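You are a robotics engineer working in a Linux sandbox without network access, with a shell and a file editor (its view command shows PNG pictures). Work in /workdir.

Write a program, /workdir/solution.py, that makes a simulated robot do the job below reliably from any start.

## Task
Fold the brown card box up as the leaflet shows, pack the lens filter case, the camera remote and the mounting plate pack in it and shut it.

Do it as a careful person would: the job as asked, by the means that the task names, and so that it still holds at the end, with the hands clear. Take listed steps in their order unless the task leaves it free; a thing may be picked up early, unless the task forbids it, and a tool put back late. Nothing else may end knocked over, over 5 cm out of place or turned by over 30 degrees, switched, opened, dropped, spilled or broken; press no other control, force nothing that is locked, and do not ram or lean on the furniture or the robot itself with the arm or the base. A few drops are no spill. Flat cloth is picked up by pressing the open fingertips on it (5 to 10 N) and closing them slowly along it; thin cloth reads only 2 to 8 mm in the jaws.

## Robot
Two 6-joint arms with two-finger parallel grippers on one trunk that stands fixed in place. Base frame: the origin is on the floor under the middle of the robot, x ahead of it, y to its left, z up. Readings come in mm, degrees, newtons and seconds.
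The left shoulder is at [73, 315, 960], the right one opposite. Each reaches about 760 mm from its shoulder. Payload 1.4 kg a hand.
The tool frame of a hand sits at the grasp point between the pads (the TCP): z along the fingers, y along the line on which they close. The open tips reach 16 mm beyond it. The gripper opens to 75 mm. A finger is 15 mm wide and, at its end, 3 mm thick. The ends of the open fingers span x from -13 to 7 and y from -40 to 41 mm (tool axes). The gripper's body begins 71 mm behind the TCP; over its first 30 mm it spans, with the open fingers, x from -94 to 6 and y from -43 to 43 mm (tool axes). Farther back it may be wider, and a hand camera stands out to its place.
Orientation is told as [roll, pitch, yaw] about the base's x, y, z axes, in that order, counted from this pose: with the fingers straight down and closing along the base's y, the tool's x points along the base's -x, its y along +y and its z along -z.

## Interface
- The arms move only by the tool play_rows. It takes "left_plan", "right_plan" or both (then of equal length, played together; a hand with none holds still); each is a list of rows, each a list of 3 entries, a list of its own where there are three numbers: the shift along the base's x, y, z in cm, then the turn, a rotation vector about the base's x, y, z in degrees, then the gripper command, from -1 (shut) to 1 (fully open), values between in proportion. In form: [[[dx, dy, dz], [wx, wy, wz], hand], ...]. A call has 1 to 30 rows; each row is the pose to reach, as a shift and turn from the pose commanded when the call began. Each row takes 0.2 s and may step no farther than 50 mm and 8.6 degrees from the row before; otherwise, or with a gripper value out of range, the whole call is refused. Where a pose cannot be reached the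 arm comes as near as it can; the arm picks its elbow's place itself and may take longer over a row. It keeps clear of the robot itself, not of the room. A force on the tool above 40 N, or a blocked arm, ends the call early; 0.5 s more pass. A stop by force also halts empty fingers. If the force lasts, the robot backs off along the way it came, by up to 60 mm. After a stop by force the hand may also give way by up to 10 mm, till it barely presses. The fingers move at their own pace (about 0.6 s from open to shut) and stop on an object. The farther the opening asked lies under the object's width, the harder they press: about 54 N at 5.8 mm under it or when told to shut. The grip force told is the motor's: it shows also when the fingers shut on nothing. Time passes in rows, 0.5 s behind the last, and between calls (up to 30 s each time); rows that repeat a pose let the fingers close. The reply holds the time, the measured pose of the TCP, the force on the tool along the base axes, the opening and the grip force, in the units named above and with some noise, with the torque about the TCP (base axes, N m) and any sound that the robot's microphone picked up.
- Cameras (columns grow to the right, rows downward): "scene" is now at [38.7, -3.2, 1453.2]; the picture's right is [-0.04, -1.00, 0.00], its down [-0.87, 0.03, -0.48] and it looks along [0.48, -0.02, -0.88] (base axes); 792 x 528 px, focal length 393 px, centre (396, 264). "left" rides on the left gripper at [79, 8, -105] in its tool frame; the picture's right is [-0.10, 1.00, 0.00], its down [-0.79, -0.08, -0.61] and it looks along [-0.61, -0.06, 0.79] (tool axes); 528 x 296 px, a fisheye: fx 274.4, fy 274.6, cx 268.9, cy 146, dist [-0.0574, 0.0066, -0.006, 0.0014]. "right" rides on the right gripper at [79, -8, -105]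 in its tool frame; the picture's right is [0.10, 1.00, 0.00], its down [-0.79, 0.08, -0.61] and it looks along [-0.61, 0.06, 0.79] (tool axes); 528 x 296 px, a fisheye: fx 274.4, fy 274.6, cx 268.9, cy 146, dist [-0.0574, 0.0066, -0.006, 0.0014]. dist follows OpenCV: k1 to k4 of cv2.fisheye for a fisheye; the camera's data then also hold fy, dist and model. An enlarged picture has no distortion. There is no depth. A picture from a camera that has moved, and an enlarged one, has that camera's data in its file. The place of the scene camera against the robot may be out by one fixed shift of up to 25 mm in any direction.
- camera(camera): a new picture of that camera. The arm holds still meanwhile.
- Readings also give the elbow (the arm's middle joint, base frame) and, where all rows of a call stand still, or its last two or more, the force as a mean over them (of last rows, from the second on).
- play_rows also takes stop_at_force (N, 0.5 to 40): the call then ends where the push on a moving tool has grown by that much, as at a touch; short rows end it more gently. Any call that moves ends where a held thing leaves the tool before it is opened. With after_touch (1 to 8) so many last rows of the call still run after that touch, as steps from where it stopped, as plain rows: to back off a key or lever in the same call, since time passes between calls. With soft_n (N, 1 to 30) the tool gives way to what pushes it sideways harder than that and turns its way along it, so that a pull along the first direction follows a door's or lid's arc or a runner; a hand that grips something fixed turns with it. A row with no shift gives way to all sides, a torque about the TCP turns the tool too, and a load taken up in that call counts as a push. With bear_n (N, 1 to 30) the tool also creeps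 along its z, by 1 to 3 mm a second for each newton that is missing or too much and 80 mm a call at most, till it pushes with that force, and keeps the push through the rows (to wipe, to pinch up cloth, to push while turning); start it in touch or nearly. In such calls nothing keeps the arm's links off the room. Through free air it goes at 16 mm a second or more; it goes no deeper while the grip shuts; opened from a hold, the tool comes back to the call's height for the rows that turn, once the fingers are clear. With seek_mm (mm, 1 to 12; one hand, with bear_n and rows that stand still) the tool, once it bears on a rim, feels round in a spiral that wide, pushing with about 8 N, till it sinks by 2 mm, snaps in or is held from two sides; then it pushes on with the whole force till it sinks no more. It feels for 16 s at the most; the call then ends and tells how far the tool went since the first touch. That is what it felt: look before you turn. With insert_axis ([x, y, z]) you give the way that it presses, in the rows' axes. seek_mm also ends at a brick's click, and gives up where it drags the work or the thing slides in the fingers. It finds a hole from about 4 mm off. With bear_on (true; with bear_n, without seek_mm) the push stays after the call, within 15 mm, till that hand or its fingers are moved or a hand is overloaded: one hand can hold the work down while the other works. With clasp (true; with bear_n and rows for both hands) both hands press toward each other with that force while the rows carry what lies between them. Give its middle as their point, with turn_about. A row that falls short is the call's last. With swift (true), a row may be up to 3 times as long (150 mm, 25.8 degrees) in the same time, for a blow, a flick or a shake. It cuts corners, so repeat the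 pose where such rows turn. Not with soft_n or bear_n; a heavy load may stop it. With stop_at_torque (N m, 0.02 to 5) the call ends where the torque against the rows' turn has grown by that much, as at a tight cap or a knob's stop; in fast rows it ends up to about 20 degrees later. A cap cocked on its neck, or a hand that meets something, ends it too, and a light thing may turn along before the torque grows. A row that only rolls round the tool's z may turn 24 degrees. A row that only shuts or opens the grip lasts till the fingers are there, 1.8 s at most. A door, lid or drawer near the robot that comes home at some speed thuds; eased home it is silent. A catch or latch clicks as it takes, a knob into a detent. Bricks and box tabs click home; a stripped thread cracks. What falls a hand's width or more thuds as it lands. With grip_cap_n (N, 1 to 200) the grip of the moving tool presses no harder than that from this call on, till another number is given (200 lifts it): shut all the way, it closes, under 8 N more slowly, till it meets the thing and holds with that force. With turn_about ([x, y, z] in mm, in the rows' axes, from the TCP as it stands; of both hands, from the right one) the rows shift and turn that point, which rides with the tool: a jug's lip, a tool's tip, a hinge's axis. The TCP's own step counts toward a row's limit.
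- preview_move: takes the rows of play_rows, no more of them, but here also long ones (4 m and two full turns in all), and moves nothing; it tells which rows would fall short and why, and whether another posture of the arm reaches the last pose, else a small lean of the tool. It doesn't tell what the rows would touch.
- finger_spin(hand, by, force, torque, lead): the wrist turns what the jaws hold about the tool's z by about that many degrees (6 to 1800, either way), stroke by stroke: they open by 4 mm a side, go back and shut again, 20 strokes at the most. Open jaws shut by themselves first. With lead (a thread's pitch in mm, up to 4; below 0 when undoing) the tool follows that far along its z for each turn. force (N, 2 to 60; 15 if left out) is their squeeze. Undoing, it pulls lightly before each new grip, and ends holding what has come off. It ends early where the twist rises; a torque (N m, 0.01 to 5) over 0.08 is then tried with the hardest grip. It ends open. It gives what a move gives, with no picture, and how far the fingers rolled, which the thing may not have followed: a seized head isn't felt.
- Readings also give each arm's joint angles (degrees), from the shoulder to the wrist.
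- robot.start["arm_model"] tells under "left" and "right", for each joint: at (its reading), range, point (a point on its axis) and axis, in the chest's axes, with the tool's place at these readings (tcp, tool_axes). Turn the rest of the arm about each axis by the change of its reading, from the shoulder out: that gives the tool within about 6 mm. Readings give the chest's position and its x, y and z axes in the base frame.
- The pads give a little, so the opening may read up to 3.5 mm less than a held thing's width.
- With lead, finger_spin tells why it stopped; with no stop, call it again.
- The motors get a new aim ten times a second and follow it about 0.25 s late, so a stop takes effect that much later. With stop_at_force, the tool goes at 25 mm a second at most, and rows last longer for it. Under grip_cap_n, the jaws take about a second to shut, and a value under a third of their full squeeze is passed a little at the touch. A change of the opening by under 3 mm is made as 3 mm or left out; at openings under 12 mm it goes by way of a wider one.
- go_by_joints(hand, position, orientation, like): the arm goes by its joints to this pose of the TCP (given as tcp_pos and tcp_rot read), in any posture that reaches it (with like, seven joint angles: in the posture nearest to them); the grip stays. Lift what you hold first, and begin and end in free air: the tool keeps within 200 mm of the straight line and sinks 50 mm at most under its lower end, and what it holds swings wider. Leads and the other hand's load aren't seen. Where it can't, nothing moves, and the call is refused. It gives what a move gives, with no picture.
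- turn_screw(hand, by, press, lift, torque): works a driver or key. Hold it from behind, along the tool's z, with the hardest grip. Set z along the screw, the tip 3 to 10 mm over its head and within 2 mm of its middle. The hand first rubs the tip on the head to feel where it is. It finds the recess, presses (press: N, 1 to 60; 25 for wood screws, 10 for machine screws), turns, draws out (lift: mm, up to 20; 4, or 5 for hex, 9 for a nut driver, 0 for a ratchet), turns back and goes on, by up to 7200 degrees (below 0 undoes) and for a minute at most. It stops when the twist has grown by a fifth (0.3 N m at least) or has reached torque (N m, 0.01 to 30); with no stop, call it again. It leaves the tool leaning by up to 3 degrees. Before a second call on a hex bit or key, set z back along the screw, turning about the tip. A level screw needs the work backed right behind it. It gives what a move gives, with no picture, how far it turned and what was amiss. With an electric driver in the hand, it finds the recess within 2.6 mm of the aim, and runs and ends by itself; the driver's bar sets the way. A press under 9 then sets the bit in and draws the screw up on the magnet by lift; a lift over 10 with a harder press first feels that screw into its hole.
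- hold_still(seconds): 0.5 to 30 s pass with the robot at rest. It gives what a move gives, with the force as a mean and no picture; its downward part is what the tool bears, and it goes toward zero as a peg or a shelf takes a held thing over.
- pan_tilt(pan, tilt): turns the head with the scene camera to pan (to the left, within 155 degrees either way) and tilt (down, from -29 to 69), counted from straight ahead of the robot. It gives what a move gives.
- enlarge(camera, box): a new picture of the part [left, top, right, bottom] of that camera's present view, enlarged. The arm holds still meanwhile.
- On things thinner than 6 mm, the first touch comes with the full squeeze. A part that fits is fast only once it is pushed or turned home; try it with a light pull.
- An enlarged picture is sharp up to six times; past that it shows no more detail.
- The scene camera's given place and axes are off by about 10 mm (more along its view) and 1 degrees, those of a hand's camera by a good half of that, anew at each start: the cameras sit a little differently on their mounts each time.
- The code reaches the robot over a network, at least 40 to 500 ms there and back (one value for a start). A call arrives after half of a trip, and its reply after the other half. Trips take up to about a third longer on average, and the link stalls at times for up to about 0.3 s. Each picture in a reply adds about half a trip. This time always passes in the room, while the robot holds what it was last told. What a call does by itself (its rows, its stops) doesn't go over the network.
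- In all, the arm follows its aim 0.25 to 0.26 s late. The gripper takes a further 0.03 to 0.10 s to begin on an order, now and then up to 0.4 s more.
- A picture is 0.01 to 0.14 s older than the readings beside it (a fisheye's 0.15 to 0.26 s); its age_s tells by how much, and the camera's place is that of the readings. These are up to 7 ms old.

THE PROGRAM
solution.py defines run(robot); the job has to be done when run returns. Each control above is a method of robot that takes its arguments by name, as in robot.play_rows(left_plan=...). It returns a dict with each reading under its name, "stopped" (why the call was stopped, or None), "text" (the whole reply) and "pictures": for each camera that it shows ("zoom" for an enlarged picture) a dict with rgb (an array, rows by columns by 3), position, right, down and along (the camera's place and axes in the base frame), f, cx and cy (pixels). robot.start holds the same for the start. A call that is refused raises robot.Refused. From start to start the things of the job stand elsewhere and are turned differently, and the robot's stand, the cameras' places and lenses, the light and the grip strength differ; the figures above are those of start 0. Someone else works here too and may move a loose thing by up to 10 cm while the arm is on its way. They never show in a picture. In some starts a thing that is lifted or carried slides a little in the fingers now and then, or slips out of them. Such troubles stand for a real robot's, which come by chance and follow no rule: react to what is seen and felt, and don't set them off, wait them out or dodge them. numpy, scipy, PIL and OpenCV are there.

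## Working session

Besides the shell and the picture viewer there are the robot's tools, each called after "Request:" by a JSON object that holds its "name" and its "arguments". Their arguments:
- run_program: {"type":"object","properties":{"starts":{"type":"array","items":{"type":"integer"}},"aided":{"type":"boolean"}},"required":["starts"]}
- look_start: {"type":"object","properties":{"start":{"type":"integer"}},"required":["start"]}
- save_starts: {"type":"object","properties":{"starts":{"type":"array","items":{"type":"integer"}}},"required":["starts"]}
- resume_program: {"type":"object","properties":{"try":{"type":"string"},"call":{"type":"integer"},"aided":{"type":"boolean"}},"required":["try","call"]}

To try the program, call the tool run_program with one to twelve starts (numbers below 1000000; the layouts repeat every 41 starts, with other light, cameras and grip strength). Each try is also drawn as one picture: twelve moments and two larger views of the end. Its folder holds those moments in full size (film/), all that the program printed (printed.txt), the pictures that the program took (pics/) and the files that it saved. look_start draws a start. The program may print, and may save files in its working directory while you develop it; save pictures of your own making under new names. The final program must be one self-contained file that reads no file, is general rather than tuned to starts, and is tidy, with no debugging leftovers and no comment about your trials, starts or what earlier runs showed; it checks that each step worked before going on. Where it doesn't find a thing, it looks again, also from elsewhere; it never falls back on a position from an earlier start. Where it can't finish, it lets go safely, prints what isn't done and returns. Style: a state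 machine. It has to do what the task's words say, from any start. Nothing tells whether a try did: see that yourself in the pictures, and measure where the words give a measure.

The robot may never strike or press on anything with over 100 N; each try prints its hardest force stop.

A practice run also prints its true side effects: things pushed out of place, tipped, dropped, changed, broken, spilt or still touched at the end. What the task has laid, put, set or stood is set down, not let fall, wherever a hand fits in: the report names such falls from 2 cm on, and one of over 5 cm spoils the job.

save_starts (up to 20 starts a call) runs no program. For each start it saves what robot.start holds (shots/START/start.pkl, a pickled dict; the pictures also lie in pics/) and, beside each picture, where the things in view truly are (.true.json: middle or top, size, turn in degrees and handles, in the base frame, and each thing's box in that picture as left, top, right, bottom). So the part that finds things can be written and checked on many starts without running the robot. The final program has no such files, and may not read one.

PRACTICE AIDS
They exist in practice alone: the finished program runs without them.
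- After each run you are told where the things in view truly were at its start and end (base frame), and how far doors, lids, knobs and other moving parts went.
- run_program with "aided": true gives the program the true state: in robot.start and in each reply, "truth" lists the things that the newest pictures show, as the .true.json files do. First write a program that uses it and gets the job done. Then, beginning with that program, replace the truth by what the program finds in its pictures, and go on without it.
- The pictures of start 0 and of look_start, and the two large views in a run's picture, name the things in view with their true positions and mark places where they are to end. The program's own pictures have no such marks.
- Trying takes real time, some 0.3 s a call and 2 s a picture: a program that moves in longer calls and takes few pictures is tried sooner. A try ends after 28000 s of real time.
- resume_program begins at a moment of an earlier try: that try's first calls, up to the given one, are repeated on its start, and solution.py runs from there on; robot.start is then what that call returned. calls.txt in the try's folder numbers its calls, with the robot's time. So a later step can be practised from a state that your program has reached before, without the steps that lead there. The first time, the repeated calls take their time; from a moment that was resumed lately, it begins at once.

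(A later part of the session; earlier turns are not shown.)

Request:
{"name": "resume_program", "arguments": {"try": "029_start14", "call": 116, "aided": true}}

```text
start 14: the program ran to its end; ended at 210 s after 41 calls; force stops 1, the hardest at 40 N; side effects: none; picture: runs/030_start14/film.png
truly, at the start (base frame, mm): brown card box middle [355.0, 134.0, 741.0], turned -170.0 degrees; lens filter case middle [676.0, 185.0, 748.0], turned 150.0 degrees; brown card box inside top [356.0, 132.0, 743.0], turned -170.0 degrees; camera remote middle [378.0, 469.0, 748.0], turned -31.0 degrees; mounting plate pack middle [622.0, -454.0, 748.0], turned -9.0 degrees; brown card box right back ear middle [257.0, -4.0, 741.0], turned to 0.0 degrees (shut 90.0, open 0.0); brown card box front wall middle [334.0, 253.0, 741.0], turned to -0.0 degrees (shut 90.0, open 0.0); brown card box right lid wing middle [290.0, -123.0, 741.0], turned to 0.0 degrees (shut 90.0, open 0.0); brown card box wall top middle [328.0, 285.0, 741.0], turned to -0.0 degrees (shut 90.0, open 0.0); brown card box back wall middle [377.0, 14.0, 741.0], turned to -0.0 degrees (shut 90.0, open 0.0); brown card box inner wall middle [322.0, 317.0, 741.0], turned to -0.0 degrees (shut 90.0, open 0.0); brown card box right front ear middle [215.0, 228.0, 741.0], turned to -0.0 degrees (shut 90.0, open 0.0); brown card box lid middle [397.0, -100.0, 741.0], turned to 0.0 degrees (shut 90.0, open 0.0); brown card box left front ear middle [453.0, 271.0, 741.0], turned to -0.0 degrees (shut 90.0, open 0.0); brown card box right side middle [236.0, 112.0, 741.0], turned to 0.0 degrees (shut 90.0, open 0.0); brown card box left side middle [474.0, 155.0, 741.0], turned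 to 0.0 degrees (shut 90.0, open 0.0)
truly, at the end (base frame, mm): brown card box middle [352.0, 136.0, 742.0], turned -164.0 degrees; lens filter case middle [676.0, 185.0, 748.0], turned 150.0 degrees; brown card box inside top [352.0, 134.0, 743.0], turned -164.0 degrees; camera remote middle [378.0, 469.0, 748.0], turned -31.0 degrees; mounting plate pack middle [622.0, -454.0, 748.0], turned -9.0 degrees; brown card box inner wall middle [302.0, 314.0, 751.0], turned to 17.7 degrees (shut 90.0, open 0.0); brown card box wall top middle [310.0, 284.0, 742.0], turned to 0.5 degrees (shut 90.0, open 0.0); brown card box left front ear middle [414.0, 275.0, 770.0], turned to -0.9 degrees (shut 90.0, open 0.0); brown card box front wall middle [319.0, 253.0, 742.0], turned to 0.1 degrees (shut 90.0, open 0.0); brown card box right front ear middle [206.0, 217.0, 753.0], turned to 0.0 degrees (shut 90.0, open 0.0); brown card box lid flap middle [445.0, -200.0, 742.0], turned to 0.1 degrees (shut 90.0, open 0.0); brown card box left side middle [445.0, 162.0, 771.0], turned to 79.5 degrees (shut 90.0, open 0.0); brown card box right lid wing middle [310.0, -126.0, 742.0], turned to 0.3 degrees (shut 90.0, open 0.0); brown card box right side middle [237.0, 104.0, 753.0], turned to 22.8 degrees (shut 90.0, open 0.0)
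truly, parts that move: brown card box right back ear turns from 90 (shut) to 0 (open) degrees: 0 at the start, 0 to 0 on the way, 0 at the end; brown card box front wall turns from 90 (shut) to 0 (open) degrees: -0 at the start, -0.2 to 0.6 on the way, 0.1 at the end; brown card box right lid wing turns from 90 (shut) to 0 (open) degrees: 0 at the start, 0 to 0.3 on the way, 0.3 at the end; brown card box wall top turns from 90 (shut) to 0 (open) degrees: -0 at the start, -0 to 12.7 on the way, 0.5 at the end; brown card box back wall turns from 90 (shut) to 0 (open) degrees: -0 at the start, -0 to 0.1 on the way, -0 at the end; brown card box inner wall turns from 90 (shut) to 0 (open) degrees: -0 at the start, -0.2 to 46 on the way, 17.7 at the end; brown card box right front ear turns from 90 (shut) to 0 (open) degrees: -0 at the start, -0 to 0.1 on the way, 0 at the end; brown card box lid turns from 90 (shut) to 0 (open) degrees: 0 at the start, 0 to 0 on the way, -0 at the end
iw=18 lbe~-1 lfe=-1 ls=80 rs=23
```

```bash
cd /workdir; tools/L 14 | cut -c1-175
```

```text
runs/030_start14
right side left 1 1 0 9.0 19.6
5 down [7.4 1.1 4.4] [-67.4   1.1   4.8] phi 0.3 w 74.8 gf 0.1 F [-1.3  0.4  9.2] T -0.26 [377.0, 147.0] y12 t0 iw=18 ls=20 rs=19 wt=1
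6 pinch [-0.5  0.5  4. ] [-57.2   0.5   4.4] phi 0.5 w 56.7 gf 1.8 F [-2.4 -0.7 10.7] T -0.32 [378.0, 147.0] y12 t0 iw=18 ls=20 rs=19 wt=1
7 half [-12.3  -1.4  22.1] [-33.6  -1.1  29.9] phi 20.2 w 22.7 gf 0.1 F [ 0.7 -0.5  0.2] T -0.02 [381.0, 147.0] y12 t0 iw=18 ls=20 rs=20 wt=1
8 top [30.2 -5.  18.5] [27.9 -4.9 19.9] phi 29.7 w 2.7 gf 0.0 F [-0.5  0.8  0.2] T -0.01 [381.0, 147.0] y12 t0 iw=18 ls=20 rs=20 wt=1
9 open [51.   0.  11.8] [-8.3  1.  48.9] phi 32.0 w 69.9 gf 0.0 F [ 0.7  0.1 -0.1] T -0.01 [381.0, 147.0] y12 t0 iw=18 ls=20 rs=20 wt=1
11 free [40.2  2.3 95.4] [-29.4   2.5 101.9] phi 5.3 w 69.9 gf 0.1 F [ 1.2 -0.7 -0.1] T 0.07 [381.0, 147.0] y12 t0 iw=18 ls=20 rs=20 wt=1
right side left 1 1 0 9.0 18.8
15 down [9.2 1.  3.3] [-65.4   0.9   8.6] phi 4.1 w 74.8 gf 0.0 F [-2.4  0.5 15.1] T -0.53 [381.0, 147.0] y12 t0 iw=18 ls=20 rs=20 wt=1
16 rolled [ 4.7  6.9 -0.4] [-39.8   5.9  35.8] phi 39.1 w 57.3 gf 6.1 F [-6.2 -0.1 15.3] T -0.39 [382.0, 146.0] y12 t0 fw=1 iw=18 ls=20 rs=54 wt=1
17 closed [ 4.5  6.7 -0.4] [-38.6   5.8  33.4] phi 38.1 w 54.8 gf 15.5 F [-1.  -0.2 20.3] T -0.24 [385.0, 146.0] y12 t0 fw=1 iw=18 ls=20 rs=48 wt=1
18 held [ 4.6  6.7 -0.2] [-38.5   5.8  33.4] phi 38.0 w 54.6 gf 15.7 F [-1.6 -1.5 20. ] T -0.26 [386.0, 146.0] y12 t0 fw=1 iw=18 ls=20 rs=48 wt=1
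20 free [47.5  1.7 96.1] [-27.5   1.8  96.5] phi 0.3 w 75.0 gf 0.0 F [ 2.8 -1.2 -0.9] T 0.03 [386.0, 146.0] y12 t0 fw=1 iw=18 ls=20 rs=23 wt=1
left side left -1 -1 0 10.8 33.0
  ! 24 stopped in row 1 (left hand): the force on the tool passed its limit at 40 N (the readings are from after the stop); the commanded pose is now the measured one
24 down [11.   0.   3.2] [-63.8   0.3   2.6] phi -0.4 w 74.8 gf 0.1 F [ 0.3 -0.6  0.6] T 0.00 [386.0, 146.0] y12 t0 fw=1 iw=18 ls=20 rs=23 wt=1
25 pinch [3.5 1.2 1.6] [-54.3   1.3   1.7] phi 0.1 w 57.8 gf 0.1 F [-1.4  0.8  8.2] T -0.31 [385.0, 146.0] y12 t0 iw=18 ls=21 rs=23
26 half [-6.3  3.7 23.3] [-33.8   3.5  33.2] phi 19.9 w 29.2 gf 10.0 F [-1.2  1.6  8.4] T -0.40 [382.0, 144.0] y12 t0 iw=18 ls=57 rs=23
27 top [27.8  0.  24.1] [25.8  0.  25.2] phi 30.7 w 2.3 gf 24.6 F [ 1.2 -1.6  4.9] T -0.07 [373.0, 144.0] y12 t0 iw=18 ls=119 rs=23
28 open [55.3 -2.7  8.2] [-4.6 -2.5 44.2] phi 31.0 w 69.9 gf 0.1 F [-0.1 -0.1 -0.4] T -0.01 [353.0, 136.0] y15 t0 iw=18 ls=60 rs=23
30 free [42.3 -0.6 92.5] [-27.3  -0.7  98.8] phi 5.2 w 69.9 gf 0.0 F [ 3.5 -2.3  0.1] T 0.05 [353.0, 136.0] y15 t0 iw=18 ls=60 rs=23
left side left -1 -1 0 9.3 37.0
34 down [40.3 -0.7  1.3] [-34.6  -0.7   5.8] phi 3.4 w 75.0 gf 0.0 F [-1.4  0.4 13.7] T -0.58 [353.0, 136.0] y15 t0 iw=18 ls=60 rs=23
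35 rolled [43.2  1.1  4.7] [ 0.3  1.1 33.9] phi 34.2 w 51.9 gf 0.0 F [ 5.   0.2 27.8] T -0.72 [354.0, 136.0] y15 t0 iw=18 ls=104 rs=23
36 closed [46.7  0.9  3.8] [24.3  0.9 19.4] phi 35.0 w 27.3 gf 0.6 F [-0.7 -0.6 20. ] T -0.12 [354.0, 136.0] y15 t0 iw=18 ls=134 rs=23
37 held [44.   1.5  4. ] [23.9  1.5 18.2] phi 35.3 w 24.6 gf 3.1 F [-0.9 -0.5 19. ] T 0.09 [354.0, 136.0] y15 t0 iw=18 lbe=-4 lfe=-4 ls=136 rs=23
39 free [50.2 -0.6 97.9] [-24.8  -0.5  98.3] phi 0.3 w 75.0 gf 0.0 F [ 1.4 -0.9 -1.4] T 0.02 [352.0, 136.0] y16 t0 iw=18 lbe=-1 lfe=-1 ls=80 rs=23
```

```bash
cd /workdir && ls && ls dev tools && cat tools/mk tools/L && cat dev/lib1.py
```

```text
__pycache__
dev
pics
runs
shots
solution.py
start0
tools
view
dev:
e1.py
e10.py
e11.py
e12.py
e2.py
e2b.py
e3.py
e4.py
e5.py
e6.py
e7.py
e8.py
e9.py
fold1.py
fold2.py
fold3.py
fold4.py
fold5.py
fold6.py
lib0.py
lib1.py

tools:
L
geom.py
km.py
mk
mont.py
rch.py
reach.py
reach2.py
rect.py
summ.py
top.py
#!/bin/bash
cd /workdir; cat dev/lib1.py dev/fold2.py dev/fold4.py dev/fold5.py dev/fold6.py "$@" > solution.py; python3 -m py_compile solution.py
#!/bin/bash
# L [start] : log of the newest run
cd /workdir; d=$(ls -d runs/*start$1* | tail -1); [ -n "$1" ] && d=$(ls -d runs/*start$1 runs/*start$1_* 2>/dev/null | sort | tail -1); echo $d; cut -c1-190 $d/log.txt
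import numpy as np, cv2, pickle
from scipy.spatial.transform import Rotation as Rot
np.set_printoptions(precision=1,suppress=True,linewidth=200)
LOG=open('log.txt','w')
def log(*a):
    print(*['%.1f'%x if isinstance(x,(float,np.floating)) else x for x in a],file=LOG,flush=True)
R0=np.diag([-1.,1,-1]); TZ=740.
def A(*x): return np.array(x,float)
UP=A(0,0,1)
def rpy(r,p,y): return Rot.from_euler('xyz',[r,p,y],degrees=True).as_matrix()@R0
def torpy(R): return Rot.from_matrix(R@R0).as_euler('xyz',degrees=True)
def unit(v): v=np.array(v,float); return v/np.linalg.norm(v)
def rot(ax,deg): return Rot.from_rotvec(unit(ax)*np.radians(deg)).as_matrix()
def sind(x): return np.sin(np.radians(x))
def cosd(x): return np.cos(np.radians(x))
def atand(y,x): return np.degrees(np.arctan2(y,x))
def frame(z,x):
    z=unit(z); x=unit(np.array(x,float)-z*(z@x)); return np.stack([x,np.cross(z,x),z],1)
def ik(h,p,R):
    W=np.array(p)-166.3*R[:,2]-44*R[:,0]-A(60,300 if h=='left' else -300,960)
    j1=np.arctan2(W[1],W[0]); Q=rot([0,0,1],-np.degrees(j1))@R
    z=Q[:,2]; j5=np.arcsin(np.clip(z[1],-1,1)); pitch=np.arctan2(-z[2],z[0])
    u=A(np.cos(pitch),0,-np.sin(pitch)); x0=A(-np.sin(pitch),0,-np.cos(pitch))
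    j6=np.arctan2(Q[:,0]@np.cross(z,x0),Q[:,0]@x0)
    r=np.hypot(W[0],W[1])-20-74*u[0]; zz=W[2]-74*u[2]; D=np.hypot(r,zz); L1,L2=264,np.hypot(245,60)
    reach=L1+L2-D; D=min(D,L1+L2-1e-6)
    up=np.arctan2(zz,r)+np.arccos((L1**2+D*D-L2**2)/(2*L1*D)); fo=np.arctan2(zz,r)-np.arccos((L2**2+D*D-L1**2)/(2*L2*D))-np.arctan2(60,245)
    j2=90-np.degrees(up); j3=90-np.degrees(fo)-j2; j4=np.degrees(pitch+fo)
    q=A(np.degrees(j1),j2,j3,j4,np.degrees(j5),np.degrees(j6))
    return q,min(reach,88-abs(q[3]),88-abs(q[4]),118-abs(q[5]),175-j3)
KP=A(80,80,80,10,10,10)
def chain(h,q):
    o=A(60,300 if h=='left' else -300,960); P=[];X=[]
    M=rot([0,0,1],q[0]); P.append(o);X.append(A(0,0,1))
    p=o+M@A(20,0,0); y=M[:,1]; P.append(p);X.append(y)
    M=M@rot([0,1,0],q[1]); p=p+M@A(0,0,264); P.append(p);X.append(y)
    M=M@rot([0,1,0],q[2]-90); p=p+M@A(245,0,60); P.append(p);X.append(y)
    M=M@rot([0,1,0],q[3]); p=p+M@A(74,0,0); P.append(p);X.append(M[:,2])
    M=M@rot([0,0,1],q[4]); P.append(p);X.append(M[:,0])
    M=M@rot([1,0,0],q[5]); R=M@np.array([[0,0,1.],[0,1,0],[-1,0,0]])
    return np.array(P),np.array(X),p+R@A(44,0,166.3),R
def loaded(h,p,R,F,at,M=None):
    """pose to command so that the tool, held at (p,R), pushes with F at the point `at` and twists with M"""
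    q=ik(h,p,R)[0]; P,X,p0,R0_=chain(h,q)
    tau=np.cross(X,at-P)@F/1000+(0 if M is None else X@M)
    _,_,p1,R1=chain(h,q+np.degrees(tau/KP))
    return p+p1-p0,R1@R0_.T@R
TIP=A(0,0,16)
def grip(w): return float(np.clip(w/37.5-1,-1,1))
def aim(h,pt,R,w=None,tp=TIP,F=None,at=None,M=None):
    p=pt-R@tp
    if F is not None: p,R=loaded(h,p,R,np.array(F,float),pt if at is None else at,M)
    return (p,R,None if w is None else grip(w))
class Rig:
    def __init__(s,robot):
        s.r=robot; s.last=robot.start; s.n=0; s.T={}; s.note(robot.start)
        s.cmd={h:[s.pos(h),s.R(h),grip(s.w(h))] for h in('left','right')}
    def note(s,r):
        s.fresh=set()
        for t in r.get('truth',[]):
            n=t['name'].replace('brown card box','').strip() or 'box'; s.T[n]=t; s.fresh.add(n)
    def pos(s,h): return np.array(s.last[h+'_tcp_pos'],float)
    def R(s,h): return rpy(*s.last[h+'_tcp_rot'])
    def F(s,h): return np.array(s.last[h+'_ft_force'],float)
    def Tq(s,h): return np.array(s.last[h+'_ft_torque'],float)
    def w(s,h): return s.last[h+'_opening']
    def pt(s,h,tp=TIP): return s.pos(h)+s.R(h)@tp
    def call(s,name,**k):
        r=getattr(s.r,name)(**k); s.n+=1
        if 'left_tcp_pos' in r: s.last=r
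        s.note(r)
        for l in r['text'].split('\n'):
            if not l.startswith(('clock','left_','right_','chest','head pan','taken','stops so far')) and 'joints allow' not in l and 'times; it has' not in l: log('  !',s.n,l[:260])
        return r
    def joints(s,h,pose):
        p,R=pose[:2]
        r=s.call('go_by_joints',hand=h,position=[float(x) for x in p],orientation=[float(x) for x in torpy(R)])
        s.cmd[h][0]=np.array(p,float); s.cmd[h][1]=R
    def move(s,step=30,turn=7,hold=0,**k):
        W={h:k.pop(h) for h in('left','right') if h in k}
        n=max(len(w) for w in W.values())
        cur={h:list(s.cmd[h]) for h in W}; rows={h:[] for h in W}
        for i in range(n):
            nx={}; m=1
            for h,w in W.items():
                t=list(w[min(i,len(w)-1)])+[None]*2
                t=[cur[h][j] if t[j] is None else t[j] for j in range(3)]; t[0]=np.array(t[0],float); nx[h]=t
                m=max(m,int(np.ceil(np.linalg.norm(t[0]-cur[h][0])/step-1e-6)),int(np.ceil(np.degrees(Rot.from_matrix(t[1]@cur[h][1].T).magnitude())/turn-1e-6)))
            for h in W:
                rv=Rot.from_matrix(nx[h][1]@cur[h][1].T).as_rotvec()
                for j in range(1,m+1):
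                    f=j/m; rows[h].append([cur[h][0]+(nx[h][0]-cur[h][0])*f,Rot.from_rotvec(rv*f).as_matrix()@cur[h][1],nx[h][2]])
                cur[h]=nx[h]
        for h in W: rows[h]+=[rows[h][-1]]*hold
        N=len(rows[h])
        for a in range(0,N,30):
            kw={}
            for h in W:
                p0,Rc,_=s.cmd[h]
                kw[h+'_plan']=[[((p-p0)/10).tolist(),np.degrees(Rot.from_matrix(R@Rc.T).as_rotvec()).tolist(),float(g)] for p,R,g in rows[h][a:a+30]]
            r=s.call('play_rows',**kw,**k)
            if r['stopped'] or 'out of reach' in r['text']:
                for h in W: s.cmd[h]=[s.pos(h),s.R(h),rows[h][a][2]]
                return False
            for h in W: s.cmd[h]=list(rows[h][a:a+30][-1])
        return True
    def servo(s,h,pose,tol=1.5,n=3):
        p,R=pose[:2]
        for i in range(n):
            e=p-s.pos(h)
            if np.linalg.norm(e)<tol: break
            s.move(**{h:[(s.cmd[h][0]+e,R@s.R(h).T@s.cmd[h][1])]})
        return s.cmd[h][0]-p
    def zoom(s,P,w):
        if not hasattr(s,'scene'): s.scene=s.call('camera',camera='scene')['pictures']['scene']
        p=s.scene; d=np.array(P)-p['position']; z=d@p['along']
        u,v=p['cx']+p['f']*d@p['right']/z,p['cy']+p['f']*d@p['down']/z
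        hw=w/2*p['f']/z
        return s.call('enlarge',camera='scene',box=[int(u-hw),int(v-hw*2/3),int(u+hw),int(v+hw*2/3)])
    def angles(s):
        return ' '.join(''.join(w[0] for w in n.split())+('=' if n in s.fresh else '~')+'%.0f'%t['now'] for n,t in sorted(s.T.items()) if 'now' in t and abs(t['now'])>.5)
    def tb(s):
        t=s.T['box']; return '%s%s y%d t%d'%('' if 'box' in s.fresh else '~',t['centre'][:2],(t['yaw']+360)%360-180,t['tilt'])
    def box(s):
        t=s.T['box']; return Box(t['centre'],(t['yaw']+360)%360-180)
class Box:
    def __init__(s,c,yaw): s.c=A(c[0],c[1],TZ); s.yaw=yaw; s.M=rot([0,0,1],yaw)
    def P(s,a,b,z): return s.c+s.M@A(a,b,z)
    def V(s,a,b,z): return s.M@A(a,b,z)
    def of(s,p): return s.M.T@(p-s.c)
def handR(inw,phi,beta,cam):
    t=np.cross(UP,inw)*cam
    return frame(-(UP*cosd(phi)+inw*sind(phi))*cosd(beta)-t*sind(beta),t)
PARK={'left':(A(250,480,1000),rpy(0,0,0),1),'right':(A(250,-480,1000),rpy(0,0,0),1)}
def drag(g,B,T):
    pts={'left':(-20,110),'right':(-20,-200)}
    R={'left':handR(A(1,0,0),0,20,1),'right':handR(A(1,0,0),0,20,-1)}
    def at(X,z,F=None): return {h:[aim(h,X.P(*pts[h],z),R[h],0,F=F)] for h in pts}
    for h in pts: g.joints(h,at(B,60)[h][0])
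    g.move(**at(B,12),hold=2)
    g.move(**at(B,3,(0,0,-4)),step=10)
    g.move(**at(T,3,(0,0,-4)),step=15)
    g.move(**at(T,12),step=5); g.move(**at(T,80))
    log('drag',g.tb())
```

```bash
cd /workdir && cat dev/fold2.py dev/fold4.py dev/fold5.py dev/fold6.py
```

```text
class Crease:
    def __init__(s,g,h,c,inw,L,beta,cam,name):
        s.g,s.h,s.c,s.inw,s.L,s.beta,s.cam,s.name=g,h,c,inw,L,beta,cam,name
        s.t=np.cross(UP,inw); s.sy=np.sign(handR(inw,0,beta,cam)[:,1]@inw); s.bias=A(0,0,0); s.lev=0
    def f1(s,w): return A(0,s.sy*w/2,16)
    def phi(s): return np.degrees(np.arcsin(-s.sy*s.g.R(s.h)[2,1]))
    def loc(s,p): return A((p-s.c)@s.inw,(p-s.c)@s.t,p[2]-TZ)
    def at(s,u,z): return s.c+s.inw*u+UP*z
    def st(s,tag):
        g,h=s.g,s.h; w=g.w(h)
        log(g.n,tag,s.loc(g.pt(h,s.f1(w))),s.loc(g.pt(h,s.f1(-w))),'phi',s.phi(),'w',w,'gf',g.last[h+'_grasp_force'],'F',A(g.F(h)@s.inw,g.F(h)@s.t,g.F(h)[2]),'T %.2f'%(g.Tq(h)@s.t),g.tb(),g.angles())
    def pose(s,u,z,ph,y,gw,P=0,x=0,Fu=0):
        """tool point y (inward of the middle) at (u,z); press P at u=x"""
        return aim(s.h,s.at(u,z)+s.bias,handR(s.inw,ph+s.lev,s.beta,s.cam),gw,s.f1(2*y),s.inw*Fu-UP*P,s.at(x,0))
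    def go(s,*poses,**k): return s.g.move(**{s.h:list(poses)},**k)
    def arc(s,th,ph,hh,P,under=4,M=.35):
        r=th-ph; w=hh*cosd(r)/sind(r)+3/sind(r)
        return s.pose(-s.L*cosd(th)-hh*sind(ph),s.L*sind(th)+1.5-hh*cosd(ph),ph,-w/2,max(0,w-under) if r<85 else 0,P,min(150,M*1000/max(P,1)) if P else 0)
    def raise_(s,th0,th1,ph1,hold=0):
        L=s.L; u2=-L*cosd(th0); z=4 if th0<30 else min(L*sind(th0)-25,15); hh=L*sind(th0)-z+1.5
        w=min(75,L*cosd(th0)+30)
        s.g.joints(s.h,s.pose(u2-10,90,0,-w/2,w))
        s.go(s.pose(u2-10,90,0,-w/2,w),hold=1)
        s.go(s.pose(u2-10,z+8,0,-w/2,w),hold=1); s.st('down')
        s.go(s.pose(u2-10,z,0,-w/2,w,3,u2+w/2)); s.st('down')
        n=8; k=np.linspace(0,1,n+1)
        ps=[s.arc(th0+(th1-th0)*f,ph1*min(1,f*1.2),hh,8,M=.35*min(1,f*3)) for f in k]
        s.go(ps[0],hold=2,grip_cap_n=35); s.st('pinch')
        s.go(*ps[1:5]); s.st('half')
        s.go(*ps[5:],hold=1+hold); s.st('top')
        b=s.arc(th1-25,max(0,ph1-25),hh,3,M=0)
        s.go(b); s.st('ease')
        s.go((None,None,grip(60)),hold=2); s.st('open')
        s.go(s.pose(-15,100,0,0,60)); s.g.call('camera',camera=s.h); s.st('free')
def drag(g,B,T):
    pts={'left':(-20,110),'right':(-20,-200)}
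    R={'left':handR(A(1,0,0),0,20,1),'right':handR(A(1,0,0),0,20,-1)}
    def at(X,z,P=0,fr=0):
        out={}
        for h in pts:
            d=T.P(*pts[h],0)-B.P(*pts[h],0); d=d/max(np.linalg.norm(d),15)
            out[h]=[aim(h,X.P(*pts[h],z),R[h],0,F=-UP*P+d*fr)]
        return out
    for h in pts: g.joints(h,at(B,60)[h][0])
    g.move(**at(B,12),hold=1)
    g.move(**at(B,3,5),step=10)
    g.move(**at(T,3,5,2.3),step=15)
    g.move(**at(T,3,3),step=15)
    g.move(**at(T,12),step=8); g.move(**at(T,80))
    log('drag',g.tb())
def place(g,T):
    for i in range(4):
        B=g.box()
        if np.linalg.norm(B.c-T.c)<12 and abs(B.yaw-T.yaw)<3: break
        drag(g,B,T)
def cop(s):
    g=s.g; return -(g.Tq(s.h)@s.t+.016*g.F(s.h)@s.inw)/g.F(s.h)[2]*1000
def pry(s,P=15,cap=15,Fu=1.5,top=36,turn=4):
    g=s.g; L=s.L; s.bias=A(0,0,0); s.lev=0
    w=min(75,L+24); d=(w-L)/2+1
    g.joints(s.h,s.pose(d,70,-2,w/2,w))
    s.go(s.pose(d,13,-2,w/2,w),hold=1)
    s.bias=g.servo(s.h,s.pose(d,13,-2,w/2,w),n=2)
    ph=-3.
    s.go(s.pose(d,3,ph,w/2,w,2,d-w/2),s.pose(d,3,ph,w/2,w,P,d-w/2),step=12)
    def level(u,w,n,ph):
        gain=.07; last=0
        for i in range(n):
            x=cop(s)
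            if -14<x<8: break
            if x*last<0: gain*=.6
            last=x; ph+=(-3-x)*gain
            s.go(s.pose(u,3,ph,w/2,w,P,u-w/2))
        s.st('level %d %.0f'%(i,cop(s)))
        return ph
    ph=level(d,w,5,ph)
    u=(d+4)/2; w=L+4
    s.go(s.pose(u,3,ph,w/2,w,P,u-w/2),grip_cap_n=30,hold=2)
    ph=level(u,w,3,ph)
    s.lev=ph; u=2
    s.go(s.pose(u,3,1,w/2,L+.5,P,u-15,Fu),s.pose(u,3,5,w/2,L+.5,P,u,Fu),s.pose(u,3,9,w/2,L+.5,P,u+8,Fu),s.pose(u,3,top,w/2,L-3,P,u+18,Fu),turn=turn,grip_cap_n=cap); s.st('top')
    held=g.last[s.h+'_grasp_force']>4; th=g.T[s.name]['now']
    s.go(s.pose(u,3,top-8,w/2,75,6,u),s.pose(u,11,10,37.5,75),s.pose(u,70,0,37.5,75),step=20,turn=6); s.st('free')
    return held,int(th)
PANELS=(('right side',(-91.6,-30),(1,0),59,30,-1),('left side',(91.6,-40),(-1,0),59,30,1),('left lid wing',(87,-255),(-1,0),47,0,1),('right lid wing',(-87,-255),(1,0),47,0,-1),('lid flap',(0,-323.7),(0,1),50,0,1))
def crease(g,name,h='right'):
    _,pt,inw,L,beta,cam=[p for p in PANELS if p[0]==name][0]; B=g.box()
    return Crease(g,h,B.P(*pt,0),B.V(*inw,0),L,beta,cam,name)
def pry(s,P=20,Fu=3,stages=((4,8),(12,10),(21,12),(30,13),(38,14))):
    g=s.g; L=s.L; s.bias=A(0,0,0); s.lev=0
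    w=min(75,L+22); d=(w-L)/2+2; c=d-w/2
    g.joints(s.h,s.pose(c,70,-2,0,w))
    s.go(s.pose(c,15,-2,0,w),hold=1,grip_cap_n=200)
    s.bias=g.servo(s.h,s.pose(c,15,-2,0,w),n=2)
    ph=-3.
    s.go(s.pose(c,1.5,ph,0,w,2,c),s.pose(c,1.5,ph,0,w,P*.6,c),step=12)
    z=float(np.clip(s.loc(g.pt(s.h))[2],-10,10))
    gain=.07; last=0
    for i in range(5):
        s.go(s.pose(c,z,ph,0,w,P*.8,c))
        x=cop(s)
        if -26<x<4: break
        if x*last<0: gain*=.6
        last=x; ph+=(-11-x)*gain
    s.st('level %d %.0f'%(i,x))
    w=L+5
    s.go(s.pose(c,z,ph,0,w,P*.8,c),grip_cap_n=30); s.st('gap %.0f'%cop(s))
    s.lev=ph; c_=L-15; p0=0; tr=[]
    for ph,cap in stages:
        w=g.w(s.h); u,_,z=s.loc(g.pt(s.h,s.f1(w)))
        if p0==0: ps=[s.pose(u,z,0,w/2,c_,P,u-w/2),s.pose(u,z,0,w/2,c_,P,u-w/3,Fu/3),s.pose(u,z,1,w/2,c_,P,u-w/6,Fu*2/3)]
        else: ps=[]
        s.go(*ps,s.pose(u,z,ph,w/2,c_,P,u+min(ph,23)*13/P,Fu),turn=3,grip_cap_n=cap); s.st('r%d'%ph); p0=ph
        tr.append('%d/%d/%d'%(g.T[s.name]['now'],g.w(s.h)-L,g.last[s.h+'_grasp_force']))
        if g.last[s.h+'_grasp_force']<2 and g.w(s.h)<L-8: break
    w=g.w(s.h)
    s.go(s.pose(u,z,ph*.8,w/2,75,5,u),s.pose(u,z+8,ph*.3,w/2,75),s.pose(u,70,0,37.5,75),step=20,turn=6); s.st('free')
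    return ' '.join(tr),int(g.T[s.name]['now'])
def cop(s):
    g=s.g; return -(g.Tq(s.h)@s.t)/max(g.F(s.h)[2],3)*1000
def jac(h,q):
    P,X,p,R=chain(h,q); return np.hstack([np.cross(X,p-P)/1000,X]).T
def amp(h,q):
    Ji=np.linalg.pinv(jac(h,q).T); fr=A(.5,.9,.7,.12,.1,.05)
    return np.linalg.norm(np.abs(Ji[:3])@fr)
HINGE={'right side':((-91.6,0),(1,0),59,55),'left side':((91.6,0),(-1,0),59,55),'left lid wing':((87,-255),(-1,0),47,25),'right lid wing':((-87,-255),(1,0),47,25),'lid flap':((0,-323.7),(0,1),50,45),'inner wall':((0,157.4),(0,-1),58,20)}
def crease(g,name,hands=('left','right')):
    pt,inw,L,span=HINGE[name]; B=g.box(); inw=B.V(*inw,0); t=np.cross(UP,inw); o=[]
    for h in hands:
        for k in(-1,-.5,0,.5,1):
            c=B.P(*pt,0)+t*span*k
            for cam in(1,-1):
                for beta in(0,10,-10,20,-20,30,-30):
                    m=1e9;a=0
                    for phi,w,d in((-4,75,8),(18,62,3),(38,58,0),(36,25,45)):
                        R=handR(inw,phi,beta,cam); y=R[:,1]*np.sign(R[:,1]@inw)
                        q,mm=ik(h,c+inw*d-y*w/2-16*R[:,2],R); m=min(m,mm)
                        if m<5: break
                        a=max(a,amp(h,q))
                    if m>=5: o.append((abs(beta)*.15+a+max(0,20-m)*.3+abs(k),h,k,cam,beta,a,m))
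    _,h,k,cam,beta,a,m=min(o); log(name,h,k,cam,beta,a,m)
    other='left' if h=='right' else 'right'
    if np.linalg.norm(g.pos(other)-PARK[other][0])>40: g.joints(other,PARK[other])
    return Crease(g,h,B.P(*pt,0)+t*span*k,inw,L,beta,cam,name)
def raise_(s,th0,th1=115,ph1=33):
    g=s.g; L=s.L; u2=-L*cosd(th0); z=3 if th0<30 else min(L*sind(th0)-25,15); hh=L*sind(th0)-z+1.5
    w=min(75,L*cosd(th0)+30); s.lev=0; s.bias=A(0,0,0)
    g.joints(s.h,s.pose(u2-10,90,0,-w/2,w))
    s.go(s.pose(u2-10,z+12,0,-w/2,w),hold=1,grip_cap_n=35)
    s.bias=g.servo(s.h,s.pose(u2-10,z+12,0,-w/2,w),n=1)
    s.go(s.pose(u2-10,z,0,-w/2,w,4,u2+w/2)); s.st('down')
    s.bias=s.bias+UP*np.clip(s.loc(g.pt(s.h))[2]-z,-8,8)
    k=np.linspace(0,1,9)
    ps=[s.arc(th0+(th1-th0)*f,ph1*min(1,f*1.2),hh,8,M=.35*min(1,f*3)) for f in k]
    s.go(ps[0],hold=2); s.st('pinch')
    s.go(*ps[1:5]); s.st('half')
    s.go(*ps[5:],hold=3); s.st('top')
    s.go(s.arc(th1,ph1,hh,2,M=0)[:2]+(grip(70),),hold=2); s.st('open')
    s.go(s.pose(5,100,5,0,70)); g.call('camera',camera=s.h); s.st('free')
def deep(s,th0,hold=6,P=17):
    g=s.g; L=s.L; d=min(70-L*cosd(th0)-2,L-7); s.bias=A(0,0,0); s.lev=0
    g.joints(s.h,s.pose(d,90,0,37.5,75))
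    s.go(s.pose(d,15,0,37.5,75),hold=1)
    s.bias=g.servo(s.h,s.pose(d,15,0,37.5,75),n=1)
    s.go(s.pose(d,3,4,37.5,75,2,d),s.pose(d,3,4,37.5,75,P*.7,d),step=15); s.st('down')
    w=d+12; z=s.loc(g.pt(s.h,s.f1(75)))[2]
    s.go(s.pose(d,z,6,w/2,w,P,d),s.pose(d,z,35,w/2,w,P,d),turn=5,grip_cap_n=20); s.st('rolled')
    u,_,z=s.loc(g.pt(s.h,s.f1(g.w(s.h))))
    s.go(*[s.pose(u,z,35,x/2,x,P,u,2) for x in np.linspace(w,24,5)[1:]],hold=1); s.st('closed')
    if hold: g.call('hold_still',seconds=hold); s.st('held')
    s.go(s.pose(u,z,35,12,70,5,u),s.pose(u-10,z+15,20,30,75),s.pose(10,100,0,0,75),step=15); g.call('camera',camera=s.h); s.st('free')
```

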